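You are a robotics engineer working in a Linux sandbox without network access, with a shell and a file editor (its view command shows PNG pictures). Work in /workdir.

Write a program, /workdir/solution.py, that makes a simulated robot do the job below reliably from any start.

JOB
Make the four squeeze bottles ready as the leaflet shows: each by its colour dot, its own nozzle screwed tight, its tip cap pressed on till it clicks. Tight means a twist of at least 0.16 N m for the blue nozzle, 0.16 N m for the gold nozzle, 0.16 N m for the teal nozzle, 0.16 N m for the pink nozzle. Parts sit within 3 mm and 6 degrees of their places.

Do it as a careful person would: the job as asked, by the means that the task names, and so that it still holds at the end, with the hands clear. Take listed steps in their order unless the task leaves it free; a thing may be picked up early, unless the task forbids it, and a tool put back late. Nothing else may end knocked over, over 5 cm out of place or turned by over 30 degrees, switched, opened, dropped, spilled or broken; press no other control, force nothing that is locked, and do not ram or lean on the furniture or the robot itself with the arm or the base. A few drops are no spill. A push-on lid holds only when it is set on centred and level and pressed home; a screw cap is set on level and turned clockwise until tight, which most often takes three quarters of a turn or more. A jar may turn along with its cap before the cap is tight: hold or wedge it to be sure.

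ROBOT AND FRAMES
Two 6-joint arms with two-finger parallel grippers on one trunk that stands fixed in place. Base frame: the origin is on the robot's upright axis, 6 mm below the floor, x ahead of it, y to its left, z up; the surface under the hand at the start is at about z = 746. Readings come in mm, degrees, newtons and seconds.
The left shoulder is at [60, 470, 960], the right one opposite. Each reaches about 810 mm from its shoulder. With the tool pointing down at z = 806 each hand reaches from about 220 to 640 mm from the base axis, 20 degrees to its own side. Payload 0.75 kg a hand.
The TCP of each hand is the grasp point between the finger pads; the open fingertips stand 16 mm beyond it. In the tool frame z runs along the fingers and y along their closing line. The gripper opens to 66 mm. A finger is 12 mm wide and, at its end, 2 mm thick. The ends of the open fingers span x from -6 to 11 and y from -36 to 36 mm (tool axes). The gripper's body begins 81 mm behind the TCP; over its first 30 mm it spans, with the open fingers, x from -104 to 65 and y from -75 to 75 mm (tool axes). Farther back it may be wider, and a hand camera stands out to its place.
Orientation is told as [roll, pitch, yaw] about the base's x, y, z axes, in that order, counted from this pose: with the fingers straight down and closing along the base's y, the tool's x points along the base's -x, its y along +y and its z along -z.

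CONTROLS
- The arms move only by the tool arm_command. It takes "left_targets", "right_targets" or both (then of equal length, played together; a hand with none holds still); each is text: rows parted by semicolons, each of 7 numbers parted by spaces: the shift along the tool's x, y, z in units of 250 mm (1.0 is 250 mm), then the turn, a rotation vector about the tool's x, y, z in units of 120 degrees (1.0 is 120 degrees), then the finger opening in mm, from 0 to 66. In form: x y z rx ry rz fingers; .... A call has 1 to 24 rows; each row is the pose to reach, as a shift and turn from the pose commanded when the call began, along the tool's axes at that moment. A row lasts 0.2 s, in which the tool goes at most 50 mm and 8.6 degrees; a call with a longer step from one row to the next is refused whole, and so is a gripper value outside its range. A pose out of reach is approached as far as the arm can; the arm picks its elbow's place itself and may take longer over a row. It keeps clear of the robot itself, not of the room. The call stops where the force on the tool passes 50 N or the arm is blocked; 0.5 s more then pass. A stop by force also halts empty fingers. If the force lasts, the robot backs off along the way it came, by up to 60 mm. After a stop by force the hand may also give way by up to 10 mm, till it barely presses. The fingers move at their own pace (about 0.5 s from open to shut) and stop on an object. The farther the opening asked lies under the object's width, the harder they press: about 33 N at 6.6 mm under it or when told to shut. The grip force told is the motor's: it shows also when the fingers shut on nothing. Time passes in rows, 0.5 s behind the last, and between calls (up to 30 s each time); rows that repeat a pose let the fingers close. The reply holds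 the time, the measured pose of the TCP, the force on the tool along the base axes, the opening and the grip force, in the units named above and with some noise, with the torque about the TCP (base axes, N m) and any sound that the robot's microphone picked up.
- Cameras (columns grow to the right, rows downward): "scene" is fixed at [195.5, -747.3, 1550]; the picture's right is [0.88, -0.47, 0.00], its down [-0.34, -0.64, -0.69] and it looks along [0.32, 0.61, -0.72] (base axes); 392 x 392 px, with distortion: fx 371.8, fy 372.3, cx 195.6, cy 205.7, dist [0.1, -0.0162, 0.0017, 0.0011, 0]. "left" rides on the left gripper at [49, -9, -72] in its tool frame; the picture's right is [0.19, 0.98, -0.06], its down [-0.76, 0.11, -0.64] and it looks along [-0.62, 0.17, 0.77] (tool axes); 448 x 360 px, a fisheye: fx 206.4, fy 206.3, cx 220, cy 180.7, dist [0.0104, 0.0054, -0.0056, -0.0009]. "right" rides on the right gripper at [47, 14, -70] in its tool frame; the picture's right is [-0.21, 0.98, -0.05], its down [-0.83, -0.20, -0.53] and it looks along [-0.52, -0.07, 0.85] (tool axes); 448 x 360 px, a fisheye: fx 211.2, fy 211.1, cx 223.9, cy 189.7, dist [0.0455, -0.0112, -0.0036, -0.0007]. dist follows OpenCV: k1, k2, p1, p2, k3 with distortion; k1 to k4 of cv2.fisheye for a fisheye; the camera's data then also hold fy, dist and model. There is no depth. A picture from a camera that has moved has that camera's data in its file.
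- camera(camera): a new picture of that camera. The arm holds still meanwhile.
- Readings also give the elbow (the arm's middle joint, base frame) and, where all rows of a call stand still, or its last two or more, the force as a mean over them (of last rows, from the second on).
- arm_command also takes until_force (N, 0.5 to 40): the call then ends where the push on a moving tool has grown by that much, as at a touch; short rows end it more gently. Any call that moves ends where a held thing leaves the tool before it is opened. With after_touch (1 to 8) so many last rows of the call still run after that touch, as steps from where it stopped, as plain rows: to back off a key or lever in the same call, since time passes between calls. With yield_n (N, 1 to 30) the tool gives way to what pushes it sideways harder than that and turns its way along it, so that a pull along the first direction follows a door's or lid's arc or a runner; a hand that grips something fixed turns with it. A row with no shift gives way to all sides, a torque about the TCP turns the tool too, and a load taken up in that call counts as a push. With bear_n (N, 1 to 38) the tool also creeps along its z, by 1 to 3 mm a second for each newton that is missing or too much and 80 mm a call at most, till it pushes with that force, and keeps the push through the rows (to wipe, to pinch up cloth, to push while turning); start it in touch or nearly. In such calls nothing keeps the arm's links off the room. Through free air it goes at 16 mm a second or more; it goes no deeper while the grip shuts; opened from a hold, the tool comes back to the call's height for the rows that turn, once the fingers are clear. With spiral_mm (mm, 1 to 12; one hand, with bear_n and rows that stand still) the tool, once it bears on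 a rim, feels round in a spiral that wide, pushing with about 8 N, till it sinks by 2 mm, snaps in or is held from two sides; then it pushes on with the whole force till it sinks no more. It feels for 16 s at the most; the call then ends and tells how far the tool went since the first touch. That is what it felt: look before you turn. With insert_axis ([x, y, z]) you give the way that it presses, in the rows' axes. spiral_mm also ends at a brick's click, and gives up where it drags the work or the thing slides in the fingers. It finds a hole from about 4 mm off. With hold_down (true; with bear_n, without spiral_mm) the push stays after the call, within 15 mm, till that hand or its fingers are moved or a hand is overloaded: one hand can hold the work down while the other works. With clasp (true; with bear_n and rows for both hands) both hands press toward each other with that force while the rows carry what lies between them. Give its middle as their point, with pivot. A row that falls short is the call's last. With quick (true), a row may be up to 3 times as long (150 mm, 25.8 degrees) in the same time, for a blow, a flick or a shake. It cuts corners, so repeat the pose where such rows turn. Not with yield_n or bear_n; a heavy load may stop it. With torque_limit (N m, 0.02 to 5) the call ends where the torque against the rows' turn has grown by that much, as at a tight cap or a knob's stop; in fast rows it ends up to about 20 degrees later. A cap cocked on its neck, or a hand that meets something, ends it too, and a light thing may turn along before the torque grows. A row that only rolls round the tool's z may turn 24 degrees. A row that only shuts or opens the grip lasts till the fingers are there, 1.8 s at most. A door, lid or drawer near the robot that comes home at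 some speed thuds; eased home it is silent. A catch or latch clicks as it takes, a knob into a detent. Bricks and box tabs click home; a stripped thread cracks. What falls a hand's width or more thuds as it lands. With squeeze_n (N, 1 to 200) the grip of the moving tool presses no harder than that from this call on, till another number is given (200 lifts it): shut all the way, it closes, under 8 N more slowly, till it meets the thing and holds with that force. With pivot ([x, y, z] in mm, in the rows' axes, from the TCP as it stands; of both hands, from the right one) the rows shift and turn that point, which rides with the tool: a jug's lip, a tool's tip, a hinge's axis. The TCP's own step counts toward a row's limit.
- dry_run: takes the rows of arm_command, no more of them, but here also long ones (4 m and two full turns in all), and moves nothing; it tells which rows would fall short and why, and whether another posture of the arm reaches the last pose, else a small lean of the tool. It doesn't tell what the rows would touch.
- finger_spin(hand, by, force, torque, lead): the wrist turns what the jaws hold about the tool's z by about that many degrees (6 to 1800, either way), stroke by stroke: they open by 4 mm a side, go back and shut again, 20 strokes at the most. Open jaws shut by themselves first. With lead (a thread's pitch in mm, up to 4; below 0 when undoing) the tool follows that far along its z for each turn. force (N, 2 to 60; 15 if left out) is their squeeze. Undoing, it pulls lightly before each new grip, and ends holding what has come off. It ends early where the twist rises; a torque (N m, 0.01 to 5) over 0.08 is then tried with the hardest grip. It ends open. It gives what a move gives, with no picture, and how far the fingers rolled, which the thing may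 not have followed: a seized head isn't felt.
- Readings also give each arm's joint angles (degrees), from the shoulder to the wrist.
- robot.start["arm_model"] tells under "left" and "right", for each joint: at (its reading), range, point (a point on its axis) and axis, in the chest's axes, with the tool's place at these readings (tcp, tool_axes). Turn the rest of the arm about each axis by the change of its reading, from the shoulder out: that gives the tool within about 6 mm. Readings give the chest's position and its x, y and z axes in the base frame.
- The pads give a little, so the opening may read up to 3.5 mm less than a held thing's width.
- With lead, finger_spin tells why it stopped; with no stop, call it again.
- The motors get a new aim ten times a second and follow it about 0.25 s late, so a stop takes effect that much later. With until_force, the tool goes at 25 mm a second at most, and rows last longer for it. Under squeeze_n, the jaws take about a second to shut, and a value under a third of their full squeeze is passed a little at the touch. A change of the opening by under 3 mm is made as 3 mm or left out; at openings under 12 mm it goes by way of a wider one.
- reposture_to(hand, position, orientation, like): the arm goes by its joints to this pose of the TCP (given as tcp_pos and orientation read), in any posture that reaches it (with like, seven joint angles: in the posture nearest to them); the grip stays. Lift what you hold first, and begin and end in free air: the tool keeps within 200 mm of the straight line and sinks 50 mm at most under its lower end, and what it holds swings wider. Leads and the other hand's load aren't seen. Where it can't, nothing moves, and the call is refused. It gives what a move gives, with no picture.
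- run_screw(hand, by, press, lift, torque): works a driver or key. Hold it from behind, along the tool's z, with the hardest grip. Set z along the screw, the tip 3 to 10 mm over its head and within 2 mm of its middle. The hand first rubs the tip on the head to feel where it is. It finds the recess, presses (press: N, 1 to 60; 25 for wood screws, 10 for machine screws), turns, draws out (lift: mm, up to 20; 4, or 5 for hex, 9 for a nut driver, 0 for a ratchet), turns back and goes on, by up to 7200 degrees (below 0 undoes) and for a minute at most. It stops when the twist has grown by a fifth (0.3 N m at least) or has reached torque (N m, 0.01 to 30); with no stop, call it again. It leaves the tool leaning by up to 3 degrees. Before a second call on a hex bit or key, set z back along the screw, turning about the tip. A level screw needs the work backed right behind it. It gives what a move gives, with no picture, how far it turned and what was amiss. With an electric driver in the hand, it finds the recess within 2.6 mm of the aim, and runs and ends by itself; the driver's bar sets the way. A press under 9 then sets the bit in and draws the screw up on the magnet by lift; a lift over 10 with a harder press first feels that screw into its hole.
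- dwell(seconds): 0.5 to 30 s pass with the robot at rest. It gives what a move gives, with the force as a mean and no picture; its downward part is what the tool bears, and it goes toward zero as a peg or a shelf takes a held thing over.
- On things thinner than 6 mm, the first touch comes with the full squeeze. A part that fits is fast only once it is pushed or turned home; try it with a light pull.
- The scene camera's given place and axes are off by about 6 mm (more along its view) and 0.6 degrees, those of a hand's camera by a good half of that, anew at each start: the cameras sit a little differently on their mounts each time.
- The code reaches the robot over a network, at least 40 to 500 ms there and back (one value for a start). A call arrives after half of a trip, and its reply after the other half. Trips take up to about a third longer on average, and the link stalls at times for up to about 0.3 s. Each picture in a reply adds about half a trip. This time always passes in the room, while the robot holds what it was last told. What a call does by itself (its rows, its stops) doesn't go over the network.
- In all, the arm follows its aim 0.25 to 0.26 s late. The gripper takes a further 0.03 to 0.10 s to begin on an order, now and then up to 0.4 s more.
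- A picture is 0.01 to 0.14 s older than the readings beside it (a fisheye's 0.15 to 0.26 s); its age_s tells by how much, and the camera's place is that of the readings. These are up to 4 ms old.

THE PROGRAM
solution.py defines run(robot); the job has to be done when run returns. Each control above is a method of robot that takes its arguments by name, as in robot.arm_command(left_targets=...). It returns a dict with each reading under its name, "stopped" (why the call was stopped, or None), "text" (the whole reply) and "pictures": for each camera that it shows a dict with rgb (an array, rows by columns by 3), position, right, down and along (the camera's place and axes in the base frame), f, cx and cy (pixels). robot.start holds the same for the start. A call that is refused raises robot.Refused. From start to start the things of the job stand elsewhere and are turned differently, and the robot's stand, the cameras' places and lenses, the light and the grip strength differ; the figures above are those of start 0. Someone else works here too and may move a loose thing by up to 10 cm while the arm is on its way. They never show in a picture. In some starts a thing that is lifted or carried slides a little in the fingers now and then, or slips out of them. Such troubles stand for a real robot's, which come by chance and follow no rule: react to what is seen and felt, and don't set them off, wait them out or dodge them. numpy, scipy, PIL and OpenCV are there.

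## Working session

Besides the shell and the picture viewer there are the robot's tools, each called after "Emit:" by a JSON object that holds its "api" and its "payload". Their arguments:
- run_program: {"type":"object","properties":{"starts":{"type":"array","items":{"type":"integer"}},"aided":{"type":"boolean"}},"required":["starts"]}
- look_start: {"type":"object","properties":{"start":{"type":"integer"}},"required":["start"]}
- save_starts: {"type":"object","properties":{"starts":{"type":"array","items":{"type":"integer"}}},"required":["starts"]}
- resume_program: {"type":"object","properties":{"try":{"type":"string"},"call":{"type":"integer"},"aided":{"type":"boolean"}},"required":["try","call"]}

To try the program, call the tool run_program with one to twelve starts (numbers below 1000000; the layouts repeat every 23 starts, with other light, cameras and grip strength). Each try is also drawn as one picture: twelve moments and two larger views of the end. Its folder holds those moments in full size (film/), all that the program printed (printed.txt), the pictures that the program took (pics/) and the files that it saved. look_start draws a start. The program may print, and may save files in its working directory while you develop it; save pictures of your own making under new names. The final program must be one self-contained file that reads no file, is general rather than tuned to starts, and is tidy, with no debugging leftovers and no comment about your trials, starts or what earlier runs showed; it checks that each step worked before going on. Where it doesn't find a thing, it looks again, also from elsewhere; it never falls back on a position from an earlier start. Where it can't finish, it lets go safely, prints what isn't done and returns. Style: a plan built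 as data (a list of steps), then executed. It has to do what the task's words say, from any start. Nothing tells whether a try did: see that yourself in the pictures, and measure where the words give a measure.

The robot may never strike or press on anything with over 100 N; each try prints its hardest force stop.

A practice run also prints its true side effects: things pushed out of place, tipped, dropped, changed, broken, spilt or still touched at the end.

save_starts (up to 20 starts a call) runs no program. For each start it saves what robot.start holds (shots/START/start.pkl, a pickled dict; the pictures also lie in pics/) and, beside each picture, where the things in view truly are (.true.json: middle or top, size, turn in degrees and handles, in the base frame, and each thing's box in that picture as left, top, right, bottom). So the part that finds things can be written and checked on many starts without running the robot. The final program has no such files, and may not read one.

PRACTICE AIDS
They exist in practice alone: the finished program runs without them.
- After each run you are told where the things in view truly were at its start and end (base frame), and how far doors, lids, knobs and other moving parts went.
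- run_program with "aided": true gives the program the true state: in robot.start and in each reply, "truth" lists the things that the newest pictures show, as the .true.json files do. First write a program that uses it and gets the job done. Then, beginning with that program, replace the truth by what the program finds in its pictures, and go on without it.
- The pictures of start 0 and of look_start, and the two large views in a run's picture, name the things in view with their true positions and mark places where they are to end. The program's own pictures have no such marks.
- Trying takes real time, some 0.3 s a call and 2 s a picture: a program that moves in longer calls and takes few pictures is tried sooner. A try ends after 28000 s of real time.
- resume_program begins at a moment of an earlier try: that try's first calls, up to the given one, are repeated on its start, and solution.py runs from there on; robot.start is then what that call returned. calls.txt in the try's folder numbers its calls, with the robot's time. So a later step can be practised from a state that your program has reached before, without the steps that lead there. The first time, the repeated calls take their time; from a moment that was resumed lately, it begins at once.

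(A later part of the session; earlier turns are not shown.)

```bash
cd /workdir && cat src/p5*.py src/p6*.py | tail -c +29501; cat src/p7*.py
```

```text
# ------------------------------------------------------------------------------------------------
# What is known about the table and the things on it
# ------------------------------------------------------------------------------------------------

BOARD = 9.0
MAP_CORNER, MAP_CELL, MAP_SIZE = np.array([150, -750]), 3, (250, 500)
ROBOT_BLOCKS = [Block(frame([-20, 0, 770]), np.array([202, 592, 66])),
                Block(frame([60, 470, 900]), np.array([80, 80, 90]), 80),
                Block(frame([60, -470, 900]), np.array([80, 80, 90]), 80)]


def stereo_points(view, other):
    """The corners seen in two views from nearby places, in space."""
    greys = [cv2.cvtColor(each.raw, cv2.COLOR_RGB2GRAY) for each in (view, other)]
    greys = [cv2.addWeighted(grey, 1.5, cv2.GaussianBlur(grey, (0, 0), 8), -1.5, 128) for grey in greys]
    corners = cv2.goodFeaturesToTrack(greys[0], 600, 0.02, 4, mask=cv2.erode(view.free, np.ones((13, 13))))
    if corners is None:
        return np.zeros((0, 3))
    rays = view.rays(corners[:, 0])
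    guess = other.project(place(view.pose) + 450 * rays).astype(np.float32).reshape(-1, 1, 2)
    moved, tracked, _ = cv2.calcOpticalFlowPyrLK(*greys, corners, guess, winSize=(11, 11), maxLevel=2,
                                                 flags=cv2.OPTFLOW_USE_INITIAL_FLOW)
    second, base = other.rays(moved[:, 0]), place(other.pose) - place(view.pose)
    normal = np.cross(rays, second)
    depth = np.sum(np.cross(base, second) * normal, 1) / (norm(normal) ** 2 + 1e-12)
    return (place(view.pose) + depth[:, None] * rays)[(tracked[:, 0] > 0) & (np.abs(unit(normal) @ base) < 4) & (depth > 100)]


def find_leaflet(points, table):
    """A block for the printed sheet that leans back on its stand, from points in space; None if there is none."""
    points = points[(np.abs(points - [800, 0, table + 175]) < [350, 650, 135]).all(1)]
    best = (25, None)
    for rotation in about("z", np.arange(-60, 60.0))[:, None] @ about("y", np.arange(10, 45, 2)):
        for depths, each in zip(rotation[..., 0] @ points.T, rotation):
            counts, _ = np.histogram(depths, np.arange(-700, 1400, 5))
            counts = counts[1:] + counts[:-1]
            if counts.max() > best[0]:
                best = (counts.max(), each, 5 * counts.argmax() - 695)
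    if best[1] is None:
        return None
    _, rotation, depth = best
    local = points @ rotation
    local = local[np.abs(local[:, 0] - depth) < 8]
    local = local[(norm(local[:, None] - local) < 100).sum(1) > len(local) / 25]
    depth = np.median(local[:, 0])
    low = np.array([depth, local[:, 1].min() - 30, (table - depth * rotation[2, 0]) / rotation[2, 2]])
    high = np.array([depth + 120, local[:, 1].max() + 30, local[:, 2].max() + 30])
    return Block(frame(rotation @ (low + high) / 2, rotation), (high - low) / 2)


class FilledHolder:
    """The holder's top face and the solid that stands in it, as one shape."""

    def __init__(self, top, solid):
        self.top, self.solid = top, solid

    def outline(self, eye):
        *border, kinds = self.top.outline(eye)
        shown = np.all([piece.met_at(eye, border[0]) > 1 for piece in self.solid.pieces], 0)
        return [np.concatenate([own[shown], other]) for own, other in zip((*border, -1 - kinds), self.solid.outline(eye))]

    def edge_signal(self, view, lines, kinds):
        return np.where(kinds[:, None] < 0, self.top.edge_signal(view, lines, -1 - kinds),
                        self.solid.edge_signal(view, lines, np.maximum(kinds, 0)))


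class Scene:
    def __init__(self, arms):
        self.arms = arms
        self.holder = Calibration([arm.kinematics for arm in arms])
        self.parts, self.leaflet = {}, None
        self.dots = COLOURS                        # in their order along the holder
        self.relief = np.full(MAP_SIZE, 115.0)     # until the parts are found, a bottle may stand anywhere
        self.flat = np.zeros(MAP_SIZE)
        self.sides = np.array([-450.0, 450.0])     # far out to either side, where no part has been seen, furniture may stand

    @property
    def table(self):
        return self.holder.table

    @staticmethod
    def cells(points):
        index = np.clip(np.round((points[..., :2] - MAP_CORNER) / MAP_CELL), 0, np.subtract(MAP_SIZE, 1)).astype(int)
        return index[..., 0], index[..., 1]

    def ground(self, points):
        return self.table + self.relief[self.cells(points)]

    def holder_block(self):
        shape = self.holder.shape
        return Block(shifted(self.holder.pose, -shape.height / 2 * UP), shape.half + [2, 2, shape.height / 2])

    def stack(self, colour):
        """The seated parts of a colour, from the bottle up."""
        return [self.parts[kind, colour] for kind in KINDS if self.parts[kind, colour].seated]

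    def seat(self, part):
        """The part's pose in its place."""
        pocket = self.holder.shape.pockets[self.dots.index(part.colour)]
        return self.holder.pose @ frame(pocket + (part.SEAT * part.scale - part.sunk) * UP)

    def dot(self, colour):
        return carry(self.holder.pose, self.holder.shape.dots)[self.dots.index(colour)]

    def blocks(self, without=()):
        held = [arm.load for arm in self.arms]
        blocks = [piece.block(part.pose) for part in self.parts.values() for piece in part.shape.pieces
                  if part.pose is not None and part not in without and part not in held]
        if self.holder.pose is not None and self.holder not in without:
            blocks.append(self.holder_block())
        blocks += [Block(frame([880, side + 400 * np.sign(side), 1000]), np.array([400, 400, 600])) for side in self.sides]
        return blocks + ROBOT_BLOCKS + ([self.leaflet] if self.leaflet else [])

    def clearance(self, arm, q, opening, without=(), floor_error=0.0, laden=False, other_parked=True):
        """How far the hand stays from everything, up to 40 mm, for each row of joints."""
        centres, radii = arm.balls(q, opening)
        if laden and arm.load:
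            balls = arm.load.balls()
            centres = np.concatenate([centres, carry(arm.kinematics.true_pose(q) @ arm.grip, balls[:, :3])], 1)
            radii = np.r_[radii, balls[:, 3]]
        above = centres[..., 2] - radii - self.ground(centres) - floor_error
        room = np.minimum((above + 8 * ((above > 0) & (radii == 0))).min(1), 40)     # fingers may graze the table
        hands = [other.block(other.home if other_parked else other.joints) for other in self.arms if other is not arm]
        middle = centres.mean(1)
        spread = (norm(centres - middle[:, None]) + radii).max(1)
        for block in self.blocks(without) + hands:
            near = block.distance(middle) - spread < room
            low = (centres[near, :, 2] - radii < block.cloud()[:, 2].max() + 40).any(0)
            room[near] = np.minimum(room[near], (block.distance(centres[near][:, low]) - radii[low]).min(1, initial=40))
        return room

    def map_ground(self, views):
        """Tells the wooden boards from the grey table, and notes how far each spot is from a step."""
        spots = grid(*[corner + MAP_CELL * np.arange(size) for corner, size in zip(MAP_CORNER, MAP_SIZE)], [self.table + BOARD])
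        spots = spots.reshape(*MAP_SIZE, 3)
        votes, weights = np.zeros(MAP_SIZE), np.zeros(MAP_SIZE)
        for view in views:
            weight = view.sees(spots, view.without(block.cloud(5) for block in self.blocks())) * (300 / norm(spots - place(view.pose))) ** 4
            votes += weight * np.sign(sample(view.tints["gold"], view.project(spots)) - 0.1)
            weights += weight
        wood = cv2.morphologyEx((votes > 0).astype(np.uint8), cv2.MORPH_OPEN, np.ones((7, 7)))
        wood = cv2.morphologyEx(wood, cv2.MORPH_CLOSE, np.ones((11, 11)))
        boards = np.zeros(MAP_SIZE, np.uint8)
        for contour in cv2.findContours(wood, cv2.RETR_EXTERNAL, cv2.CHAIN_APPROX_SIMPLE)[0]:
            if cv2.contourArea(contour) * MAP_CELL ** 2 > 100 ** 2:
                fill(boards, cv2.boxPoints(cv2.minAreaRect(contour)))
        self.relief = BOARD * boards
        even = (cv2.morphologyEx(boards, cv2.MORPH_GRADIENT, np.ones((3, 3))) == 0) & (cv2.dilate(weights, np.ones((15, 15))) > 0.1)
        self.flat = MAP_CELL * cv2.distanceTransform(even.astype(np.uint8), cv2.DIST_L2, 5)

    def read_dots(self, views):
        dots = carry(self.holder.pose, self.holder.shape.dots)
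        votes = {colour: sum(view.sees(dots) * sample(view.tints[colour], view.project(dots)) for view in views) for colour in COLOURS}
        self.dots = max(itertools.permutations(COLOURS), key=lambda order: sum(votes[colour][k] for k, colour in enumerate(order)))

    def solid(self, parts, pose):
        """Parts that are on their seats as one shape in the pose's frame, among what stands around them."""
        back = inverse(pose)
        own, around = [], [Piece(carry(back, self.holder_block().cloud()), "wood")]
        for colour in COLOURS:
            stack = self.stack(colour)
            for part in stack:
                shown = part.shape.pieces if part is stack[-1] else part.shape.pieces[:-1]
                (own if part in parts else around).extend(Piece(carry(back @ part.pose, piece.corners), piece.colour) for piece in shown)
        return Solid(own, around)

    def past_loads(self, view):
        """The pixels that neither the fingers nor what they hold cover."""
        return view.without(carry(arm.load.pose, 1.1 * arm.load.shape.corners) for arm in self.arms if arm.load)

    def fit_holder(self, views, play, guess):
        seated = [part for part in self.parts.values() if part.seated]
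        shape = FilledHolder(self.holder.shape, self.solid(seated, self.holder.pose)) if seated else self.holder.shape
        return fit_shape(shape, guess, views, [play, play, 0.5, 0.1, 0.1, 0.4 * play], (8, 5, 3, 2, 1.5), [self.past_loads(view) for view in views])

    def track_holder(self, views, play, guess=None):
        """Follows the holder and what stands in it from where it was, or from a guess; gives the fit."""
        holder = self.holder
        fit = self.fit_holder(views, play, holder.pose if guess is None else guess)
        if fit.sure:
            holder.pose = frame([*place(fit.pose)[:2], holder.pose[2, 3]], about("z", heading(fit.pose[:3, 0])))
        for part in self.parts.values():
            if part.seated:
                part.pose = self.seat(part)
        return fit

    def fit_stack(self, colour, view, play, lift=0):
        """Fits the seated parts of a colour, in the frame of the top one, to one view."""
        stack = self.stack(colour)
        pose = stack[-1].pose
        return fit_shape(self.solid(stack, pose), shifted(pose, lift), [view], view.across(place(pose), play, 0.05), (6, 4, 2, 1.5), [self.past_loads(view)])

    def sight_stack(self, colour, view):
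        """Follows the holder in a close view; gives how far off its seat that view shows the top of the colour's stack."""
        holder, stack = self.track_holder([view], 1.5), self.stack(colour)
        fit = self.fit_stack(colour, view, 1) if stack else None
        if stack and fit.quality > 0.32 and (fit.sure or not holder.refuted):
            return place(fit.pose) - place(stack[-1].pose)
        if holder.refuted or stack and (fit.refuted or not holder.sure):
            raise Setback(f"the {colour} pocket is not where it was")
        return np.zeros(3)

    def holder_leads(self, views):
        """The holder's last pose, and those suggested by patches that lie as far apart as the dots of their colours."""
        dots, guesses = self.holder.shape.dots, [self.holder.pose]
        for view in views:
            spots = [[view.on_level(middle, self.holder.pose[2, 3]) for _, middle in view.patches[colour]] for colour in self.dots]
            for i, j in itertools.combinations(range(4), 2):
                for a, b in itertools.product(spots[i], spots[j]):
                    guess = frame(a, about("z", heading(b - a))) @ frame(-dots[i])
                    changes = gap(guess, np.array(guesses))
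                    if abs(norm(b - a) - norm(dots[j] - dots[i])) < 4 and norm(changes[0]) < 170 and norm(changes).min() > 3:
                        guesses.append(guess)
        return guesses

    def open_to(self, view, spot, without):
        """The pixels in which nothing known stands in front of the spot."""
        eye = place(view.pose)
        clouds = [carry(part.pose, piece.corners) for part in self.parts.values() for piece in part.shape.pieces
                  if part not in without and part.pose is not None and norm(place(part.pose) - eye) < norm(spot - eye)]
        if self.holder_block().distance(np.linspace(eye, spot, 20)).argmin() < 19:
            clouds.append(self.holder_block().cloud(5))
        return view.without(clouds)

    def strayed(self, views):
        """The loose parts that the views show to have left their places."""
        for part in self.parts.values():
            if part.pose is not None and not part.seated:
                spot = place(part.pose)
                near = [view for view in views if norm(place(view.pose) - spot) < 200 + 8 * part.radius]
                if near and fit_shape(part.shape, part.pose, near, [3, 3, 2, 4, 4, 10], (6, 4, 2, 1.5),
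                                      [self.open_to(view, spot, [part]) for view in near]).refuted:
                    yield part

    def may_lie(self, part, pose):
        """Whether the part can rest there: on the table, on a board, on the holder or askew on its seat."""
        if norm(place(pose) - self.dot(part.colour)) < 14:     # the dot itself looks much like a cap
            return False
        on_holder = self.holder_block().distance(carry(pose, part.shape.corners)).min() < 6
        return (-12 < part.floor(pose) - self.table < (self.holder.shape.height if on_holder else BOARD) + 8
                or norm(place(pose) - place(self.seat(part))) < part.radius + part.ENTRY / 2)

    def perches(self, part):
        """Poses in which the part sits askew on its seat, as a list of one lead; empty if the seat is not there yet."""
        ways = about("z", np.arange(0, 360, 60))
        poses = nudged(self.seat(part), np.c_[0.45 * part.radius * ways[..., 0] + part.ENTRY / 3 * UP, 18 * ways[..., 1]])
        return [poses] if len(self.stack(part.colour)) == KINDS.index(type(part)) else []

    def fit_loose(self, part, views, guesses):
        """The best fit from any of the guesses to the nearest views that show the place; None if there is no likely one."""
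        spot = place(guesses[0])
        nearest = sorted((view for view in views if view.sees(spot[None])[0]), key=lambda view: norm(place(view.pose) - spot))
        masks = {view: self.open_to(view, spot, [part]) for view in nearest[:8]}
        used = [view for view in masks if view.sees(spot[None], masks[view])[0]][:4]
        fits = [fit_shape(part.shape, guess, used, [8, 8, 5, 12, 12, 20], (8, 5, 3, 2, 1.5), [masks[view] for view in used])
                for guess in guesses if len(used) > 1]
        return max((fit for fit in fits if fit.quality > 0.2 and self.may_lie(part, fit.pose)), key=lambda fit: fit.hits, default=None)

    def search(self, part, views, allowed=lambda spot: True):
        """Notes where the views show a part that is thought loose, or that they do not; tells whether they do."""
        holder, block = self.holder, self.holder_block()
        alike = [carry(other.pose, 1.1 * other.shape.corners) for other in self.parts.values()
                 if other.colour == part.colour and other is not part and other.pose is not None]
        alike += [self.leaflet.cloud(7)[:49]] if self.leaflet else []
        on_table = leads(part, views, [view.without(alike + [block.cloud(5)]) for view in views], self.table + BOARD / 2,
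                         lambda spot: 170 < spot[0] < 880 and abs(spot[1]) < 750 and allowed(spot))
        on_holder = leads(part, views, [view.without(alike) for view in views], holder.pose[2, 3],
                          lambda spot: block.distance(spot) < part.top and allowed(spot))
        guesses = [distinct(likely, 4) for likely in on_table[:8] + on_holder[:3]] + self.perches(part)
        fits = sorted(filter(None, (self.fit_loose(part, views, each) for each in guesses)), key=lambda fit: -fit.quality)[:2]
        fits = [self.fit_loose(part, views, part.variants(fit.pose)) for fit in fits if fit.quality > fits[0].quality - 0.2]
        fits = [fit for fit in fits if fit and fit.quality > 0.42]
        part.pose = part.at_rest(max(fits, key=lambda fit: fit.quality).pose) if fits else None
        if fits and lean(part.pose) < 6 and norm(gap(part.pose, self.seat(part))[:3] / [3, 3, 8]) < 1:
            part.pose, part.seated = self.seat(part), True
        if fits and part.pose[0, 3] > 350:
            self.sides = np.array([min(self.sides[0], part.pose[1, 3] - 130), max(self.sides[1], part.pose[1, 3] + 130)])
        return bool(fits)
```

```bash
cd /workdir && cat src/p8*.py src/p9*.py
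```

```text
# ------------------------------------------------------------------------------------------------
# Getting about and looking
# ------------------------------------------------------------------------------------------------

class Scout:
    """Takes the hands safely to where they are wanted, and keeps the scene up to date through their cameras."""

    def __init__(self, robot):
        self.arms = [Arm(robot, side) for side in HANDS]
        self.scene = Scene(self.arms)

    def route(self, arm, goal):
        """Joint waypoints to the goal, raised at either end and drawn in on the way as far as it takes to stay clear."""
        start, best = arm.joints, (-np.inf, None)
        raised = np.array([[0, -lift, 0, 0, 0, 0] for lift in (0, 6, 12, 20, 32, 48)])
        drawn_in = [np.r_[(start[0] + goal[0]) / 2 - arm.outward * inward, arm.home[1:]] for inward in (0, 12, 25)]
        ways = [[start + raised[a], goal + raised[b], goal] for a, b in sorted(itertools.product(range(len(raised)), repeat=2), key=sum)]
        ways += [[start + lift, via, goal + lift, goal] for via in drawn_in for lift in raised]
        for way in ways:
            path = np.vstack([np.linspace(a, b, int(joint_travel(a, b) / 1.5) + 2) for a, b in zip([start] + way, way)])
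            room = self.scene.clearance(arm, path, arm.opening, laden=True, other_parked=False)
            needed = np.minimum(np.minimum(room[0] + joint_travel(path, start), room[-1] + joint_travel(path, goal)) - 2, 25)
            margin = min((room - needed).min(), joint_room(path).min() - min(joint_room(path[[0, -1]]).min(), 0) + 3)
            if margin >= 0:
                return way
            if room.min() > min(room[0] - 2, room[-1] - 2, 0) and margin > max(best[0], -25):
                best = (margin, way)
        if best[1] is None:
            raise NoWay(f"there is no clear way for the {arm.side} arm")
        return best[1]

    def go(self, arm, goal):
        """Takes one arm to the joints, after parking the other."""
        for other in self.arms:
            if other is not arm and joint_travel(other.joints, other.home) > 5:
                other.swing(self.route(other, other.home))
        arm.swing(self.route(arm, goal))

    def look_from(self, arm, q):
        """A list of the one picture from the joints; empty if there is no clear way there."""
        try:
            self.go(arm, q)
        except NoWay:
            return []
        return [arm.look()]

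    def viewpoints(self, arm, points, distance, without):
        """Joints from which the camera has all the points in sight, with the camera's offset from them for each."""
        spot, sample_view = points.mean(0), View(arm.picture, arm.kinematics, arm.joints, arm.opening)
        azimuth, tilt, roll, away = grid(range(0, 360, 30), (8, 22, 36, 50, 62), range(0, 360, 45), distance * np.array([1, 1.35, 1.9])).T
        poses = arm.facing(spot, away, tool_axes(azimuth, tilt, roll))
        q = arm.kinematics.joints_for(poses)
        good = (joint_room(q) > 4) & sample_view.sees(carry(sample_view.tool @ inverse(poses), points)).all(1)
        q, offsets = q[good], place(poses[good] @ arm.kinematics.true_mount()) - spot
        sight = spot + np.linspace(0.1, 1, 14)[:, None, None] * offsets
        good = np.min([block.distance(sight) for block in self.scene.blocks(without)], (0, 1)) > 6
        good &= self.scene.clearance(arm, q, arm.opening, laden=True) > 20
        return q[good], offsets[good]

    def overview(self, arm, offset=0):
        """Pictures from high up of all of the table that the arm gets over."""
        views = []
        for x, y in [(300, 560), (480, 560), (660, 560), (660, 380), (480, 380), (280, 380), (280, 190), (480, 190),
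                     (660, 190), (620, 0), (520, -130), (450, 0), (290, 0)]:
            spot = np.array([x + offset, (y + offset) * arm.outward, self.scene.table])
            rotations = tool_axes(heading(spot - arm.kinematics.shoulder), np.arange(-6, 66, 3))
            q = arm.kinematics.joints_for(np.concatenate([arm.facing(spot, away, rotations) for away in (290, 360, 430)]))
            q = q[joint_room(q) > 8]
            q = q[self.scene.clearance(arm, q, arm.opening) > 30]
            if len(q):
                views += self.look_from(arm, q[0])
        return views

    def look_ahead(self, arm):
        """Pairs of pictures of the far side of the table."""
        views = []
        for y in (300, 240, 180, 120):
            views += self.look_from(arm, arm.kinematics.joints_for(frame([450, y * arm.outward, 1000], tool_axes(-35 * arm.outward, 56))))
        return views

    def sight_holder(self, views):
        holder = self.scene.holder
        for view in views:
            view.locate()
            fit = search_holder(view, holder.shape, holder.table + holder.shape.height)
            if fit:
                holder.add(view, fit)

    def calibrate(self, arm, count=8):
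        """Looks at the holder in postures that differ as much as can be."""
        holder, views = self.scene.holder, []
        q, offsets = self.viewpoints(arm, carry(holder.pose, holder.shape.half * grid(np.linspace(-1, 1, 7), [-1, 1], [0])), 220, [holder])
        novelty = np.full(len(q), 200.0)
        chosen = []
        while len(chosen) < min(count, len(q)):
            chosen.append(q[np.argmax(novelty / norm(offsets))])
            novelty = np.minimum(novelty, norm((q - chosen[-1]) * [2, 1, 1, 1, 1, 0.5]))
        while chosen:
            newest = self.look_from(arm, chosen.pop(joint_travel(np.array(chosen), arm.joints).argmin()))
            self.sight_holder(newest)
            views += newest
        return views

    def place_leaflet(self, series):
        points = []
        for views in series:
            for view in views:
                view.locate()
            points += [stereo_points(*pair) for pair in zip(views, views[1:])]
        self.scene.leaflet = find_leaflet(np.vstack(points), self.scene.table)

    def survey(self):
        """Calibrates both arms and finds the holder, the leaflet, the boards and the parts."""
        scene, ahead, views = self.scene, [], []
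        for arm in self.arms:
            ahead.append(self.look_ahead(arm))
            self.place_leaflet(ahead)
            views += self.overview(arm)
        self.sight_holder(views)
        if scene.holder.pose is None:
            raise Setback("the holder is not to be seen")
        for arm in self.arms[::-1]:
            views += self.calibrate(arm)
        self.place_leaflet(ahead)
        for view in views:
            view.locate()
        scene.read_dots(views)
        scene.parts = {(kind, colour): kind(colour, scene.holder.shape.scale) for kind in KINDS for colour in COLOURS}
        for part in 2 * list(scene.parts.values()):
            scene.search(part, views)
        for arm in self.arms:
            missing = [part for part in scene.parts.values() if part.pose is None]
            views += self.overview(arm, 70) if missing else []
            for part in missing:
                scene.search(part, views)
        scene.map_ground(views)

    def close_views(self, arm, points, distance, without, count=3, slant=0):
        """Pictures of the points from well apart directions, if possible that far off the vertical."""
        q, offsets = self.viewpoints(arm, points, distance, without)
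        merit = 3 * np.minimum(np.degrees(np.arccos(unit(offsets)[:, 2])) - slant, 0) - 45 * norm(offsets) / distance
        views, apart = [], np.full(len(q), 55.0)
        for _ in range(min(count + 4, len(q))):
            if len(views) < count:
                chosen = np.argmax(merit + apart - joint_travel(q, arm.joints) / 5)
                views += self.look_from(arm, q[chosen])
                apart = np.minimum(apart, np.degrees(norm(unit(offsets) - unit(offsets[chosen]))))
                merit[chosen] = -np.inf
        return views

    def free_arms(self, spot):
        """The arms that hold nothing, the nearest to the spot first."""
        return sorted((arm for arm in self.arms if not arm.load), key=lambda arm: norm(arm.kinematics.shoulder - spot))

    def look_around(self, spot, without):
        """Ever more views: from round the spot, then of the whole table."""
        arms = self.free_arms(spot)
        views = self.close_views(arms[0], spot + grid([-45, 45], [-45, 45], [0]), 260, without, 4)
        yield views
        for arm in arms:
            views = views + self.overview(arm)
            yield views

    def find_holder(self):
        scene = self.scene
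        for views in self.look_around(place(scene.holder.pose), [scene.holder, *(part for part in scene.parts.values() if part.seated)]):
            views = sorted(views, key=lambda view: norm(place(view.pose) - place(scene.holder.pose)))[:6]
            if views and any(scene.track_holder(views, 8, guess).sure for guess in scene.holder_leads(views)):
                return
        raise Setback("the holder is not to be seen")

    def find(self, part, spot):
        """Looks for a loose part whose place is not known."""
        part.pose = None
        if not any(self.scene.search(part, views) for views in self.look_around(spot, [self.scene.holder, *self.scene.stack(part.colour)])):
            raise Setback(f"the {part} is not to be seen")

    def inspect(self, part):
        """Has a close look at the part and its neighbours, and follows those that have been moved."""
        for _ in range(3):
            spot = place(part.pose)
            views = self.close_views(self.free_arms(spot)[0], carry(part.pose, part.shape.corners[::5]), 90 + 1.1 * (part.top - part.foot), [part])
            if not self.scene.search(part, views, lambda other: norm(other - spot) < 180):
                self.find(part, spot)
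            elif norm(place(part.pose) - spot) < 20:
                break
        for other in self.scene.strayed(views):
            self.find(other, place(other.pose))

    def review(self, arm, part):
        """Looks whether the part is on its seat."""
        scene = self.scene
        for again in (False, True):
            if again:
                part.seated = False
                self.find_holder()
            part.pose, part.seated = scene.seat(part), True
            points = place(part.pose) + grid([-20, 20], [-20, 20], [scene.holder.pose[2, 3] + 30 - part.pose[2, 3], part.top])
            views = self.close_views(arm, points, 150, [scene.holder, *scene.stack(part.colour)], 2, 30)
            if not views:
                raise Setback(f"there is no way to see the {part}'s place")
            if scene.track_holder(views, 3).sure:
                break
        fit = fit_shape(scene.solid([part], part.pose), part.pose, views, [1, 1, 2, 0.1, 0.1, 1], (6, 4, 2, 1.5))
        if fit.quality < 0.3 or norm(gap(fit.pose, part.pose)[:2]) > 4:
            part.pose, part.seated = None, False
        return part.seated


# ------------------------------------------------------------------------------------------------
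# Choosing hands, grasps and the places where a part is put down on its way
# ------------------------------------------------------------------------------------------------

HOVER = 45.0
REGRASP_COST = 8.0


def way_out(tool):
    """Upward, as nearly as the fingers can slide along what is between them."""
    closing = tool[..., :3, 1]
    return unit(UP - closing * closing[..., 2:])


def cheapest(costs):
    return np.unravel_index(np.argmin(costs), np.shape(costs))


def rate_grasps(scene, arm, part, pose, grasps, lenience=0.0):
    """For each grasp and each turn about the part's axis: the cost of holding it there, and the tool's pose."""
    tools = part.alike(pose) @ inverse(np.array([grasp.grip for grasp in grasps]))[:, None]
    costs = np.full(tools.shape[:2], np.inf)
    openings = np.array([grasp.opening for grasp in grasps])
    height = part.floor(pose) - scene.table
    floor_error = 0 if scene.holder_block().distance(place(pose) - height * UP) < part.top / 2 else wrap(height, BOARD)
    for opening in set(openings):
        rows, columns = np.nonzero((openings == opening)[:, None] & (lean(tools) > 98 - lenience))
        tool = tools[rows, columns]
        q, above = arm.kinematics.joints_for(np.stack([tool, shifted(tool, HOVER * way_out(tool))]))
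        slack = np.minimum(joint_room(q), joint_room(above)) + min(lenience, 3)
        good = (slack > 1) & (np.abs(q - above).max(-1) < 40)
        if good.any():
            room = scene.clearance(arm, q[good], opening, [part], floor_error) + lenience
            costs[rows[good], columns[good]] = np.where(room > 1.5, 30 / np.clip(room, 1, 8) + 40 / (np.minimum(slack[good], 30) + 4), np.inf)
    return costs + 20 * np.abs(tools[..., 2, 1]) + [[grasp.cost] for grasp in grasps], tools


def best_grasp(scene, part, grasps, lenience=0.0, ahead=0.0):
    """The arm, the grasp and the tool's pose that cost least where the part is, with what lies ahead of each grasp."""
    costs, tools = zip(*(rate_grasps(scene, arm, part, part.pose, grasps, lenience) for arm in scene.arms))
    costs = np.add(costs, np.expand_dims(ahead, -1))
    if costs.min() == np.inf:
        raise Setback(f"there is no way to handle the {part}")
    hand, grasp, spin = cheapest(costs)
    return scene.arms[hand], grasps[grasp], tools[hand][grasp, spin]


def resting_poses(scene, part):
    """Poses on free, even spots: between the arms, and in easy reach of each."""
    spots = grid(range(240, 620, 12), range(-480, 481, 12), [0])
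    spots[:, 2] = scene.ground(spots)
    room = np.min([block.distance(spots + 10 * UP) for block in scene.blocks([part])], 0)
    merit = np.minimum(room, 90) + 10 * np.minimum(scene.flat[scene.cells(spots)], part.top + 14)
    attitudes = np.vstack([grid([0] if part.round else [0, 30, 60], [0]), grid(range(0, 360, 60), [90])])
    rotations = about("z", attitudes[:, 0]) @ about("y", attitudes[:, 1])
    return [pose for wanted in ([320, 0], [400, 230], [400, -230])
            for pose in part.resting(spots[np.argmax(merit - 0.3 * norm(spots[:, :2] - wanted))], rotations)]


class Itinerary:
    """The cheapest way for a part to its seat: in one grasp, or put down and taken anew at stops on the way."""

    def __init__(self, scene, part):
        self.scene, self.part = scene, part
        for self.lenience in (0, 2, 4.5):
            self.stops = [scene.seat(part)]
            self.ahead = np.zeros(1)       # the cost from each stop on
            self.in_hand = self.rate(self.stops[0]) + [grasp.fitting_cost for grasp in part.grasps]
            taking = self.rate(part.pose)
            if (taking + self.in_hand).min() > 36:
                self.add_stops(resting_poses(scene, part))
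            if (taking + self.in_hand).min() < np.inf:
                break

    def rate(self, pose):
        return np.array([rate_grasps(self.scene, arm, self.part, pose, self.part.grasps, self.lenience)[0].min(1) for arm in self.scene.arms])

    def add_stops(self, poses):
        costs = np.array([self.rate(pose) for pose in poses])
        for _ in range(4):
            ahead = REGRASP_COST + lean(np.array(poses)) / 30 + (costs + self.in_hand).min((1, 2))
            self.in_hand = np.minimum(self.in_hand, (costs + ahead[:, None, None]).min(0))
        self.stops, self.ahead = self.stops + poses, np.r_[self.ahead, ahead]

    def how_to_take(self):
        return best_grasp(self.scene, self.part, self.part.grasps, self.lenience, self.in_hand)

    def where_to(self, arm, width):
        """For the grip that the arm has really got: whether it can go on to the seat, and the tool's pose at the next stop."""
        for lenience in (0, 4):
            costs, tools = zip(*(rate_grasps(self.scene, arm, self.part, stop, [Grasp(arm.grip, width)], 2 + lenience) for stop in self.stops))
            costs = np.array(costs)[:, 0] + self.ahead[:, None]
            if costs.min() < np.inf:
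                stop, spin = cheapest(costs)
                return stop == 0, tools[stop][0, spin]
            if len(self.stops) == 1:
                self.add_stops(resting_poses(self.scene, self.part))
            self.ahead[1:] = np.minimum(self.ahead[1:], 500)
        raise Setback(f"there is no place to put the {self.part}")


class Stroke:
    """The best arc along which a hand can turn a seated nozzle clockwise, again and again."""

    # N m. The job asks for 0.16; tight is a hard stop, or a lasting twist at which the fingers slip.
    SNUG, TIGHT, HARD_STOP = 0.11, 0.22, 0.36

    def __init__(self, scene, nozzle):
        grasps, options = nozzle.turning_grasps, []
        for arm in scene.arms:
            costs, tools = rate_grasps(scene, arm, nozzle, shifted(scene.seat(nozzle), (nozzle.sunk - nozzle.THREAD) * UP), grasps)
            q = arm.kinematics.joints_for(tools)
            pace = np.nan_to_num(np.abs(q - np.roll(q, 1, 1)).max(-1), nan=999)
            steps = np.where(pace < 35, np.maximum(costs, np.roll(costs, 1, 1)) + pace / 10, np.inf) + (180 - lean(tools)) / 15
            worst = steps
            for count in range(2, 15):
                worst = np.maximum(worst, np.roll(steps, count - 1, 1))
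                options.append((worst.min() + 70 / count, arm, grasps[cheapest(worst)[0]], tools[cheapest(worst)], 10 * count))
        cost, self.arm, self.grasp, self.tool, self.span = min(options, key=lambda option: option[0])
        if cost == np.inf:
            raise Setback(f"there is no room to turn the {nozzle}")
        self.nozzle, self.angle, self.idle = nozzle, 0, None

    def pose(self, angle, push=0.0):
        """The tool's pose that far into the stroke. It follows the thread, and aims lower by the push."""
        height = self.nozzle.grip_height + (self.span - angle) / 360 * self.nozzle.LEAD - push
        return self.tool @ self.grasp.grip @ frame(np.multiply.outer(height, UP), about("z", np.negative(angle))) @ inverse(self.grasp.grip)

    def move_to(self, angle, push=0.0, bearing=0.0, leeway=0.8):
        self.arm.trace(self.pose(np.linspace(self.angle, angle, int(abs(angle - self.angle) / 3) + 2), push), leeway, bearing)
        self.angle = angle

    def go_back(self):
        self.move_to(0, leeway=1.8)
        self.arm.rest()

    def rehearse(self):
        """Goes through the stroke with open fingers, to learn what the joints' friction reads as."""
        self.idle = []
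        for angle in np.linspace(0, self.span, max(self.span // 12, 5) + 1)[1:]:
            self.move_to(angle)
            self.idle.append((angle, self.arm.twist(3 if angle < 40 else 1)))
        self.go_back()

    def twist(self, samples):
        angles, idle = np.transpose(self.idle)
        return self.arm.twist(samples) - np.average(idle, weights=np.exp(-((angles - self.angle) / 12) ** 2))

    def advance(self, step, end, push, bearing):
        """Turns the held nozzle, pausing after each step."""
        for angle in np.linspace(0, end, int(np.ceil(end / step)) + 1)[1:]:
            self.nozzle.turned += angle - self.angle
            self.move_to(angle, push, bearing)
            yield

    def run_down(self):
        """A light stroke; tells whether the nozzle has come snug."""
        step = 35 if self.nozzle.turned + self.span < 0.75 * self.nozzle.TURNS else 12
        return any(self.twist(1) > self.SNUG - 0.02 and self.twist(4) > self.SNUG for _ in self.advance(step, self.span, 1, 0))

    def wrench(self):
        """A short stroke that bears down, so that the holder does not turn along; tells whether the nozzle is tight."""
        twists = []
        for _ in self.advance(2.5, min(self.span, 45), 2, 9):
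            twists.append(self.twist(3))
            if twists[-1] > self.HARD_STOP or np.sum(twists[-8:]) / 8 > self.TIGHT:
                return True
        return False
```

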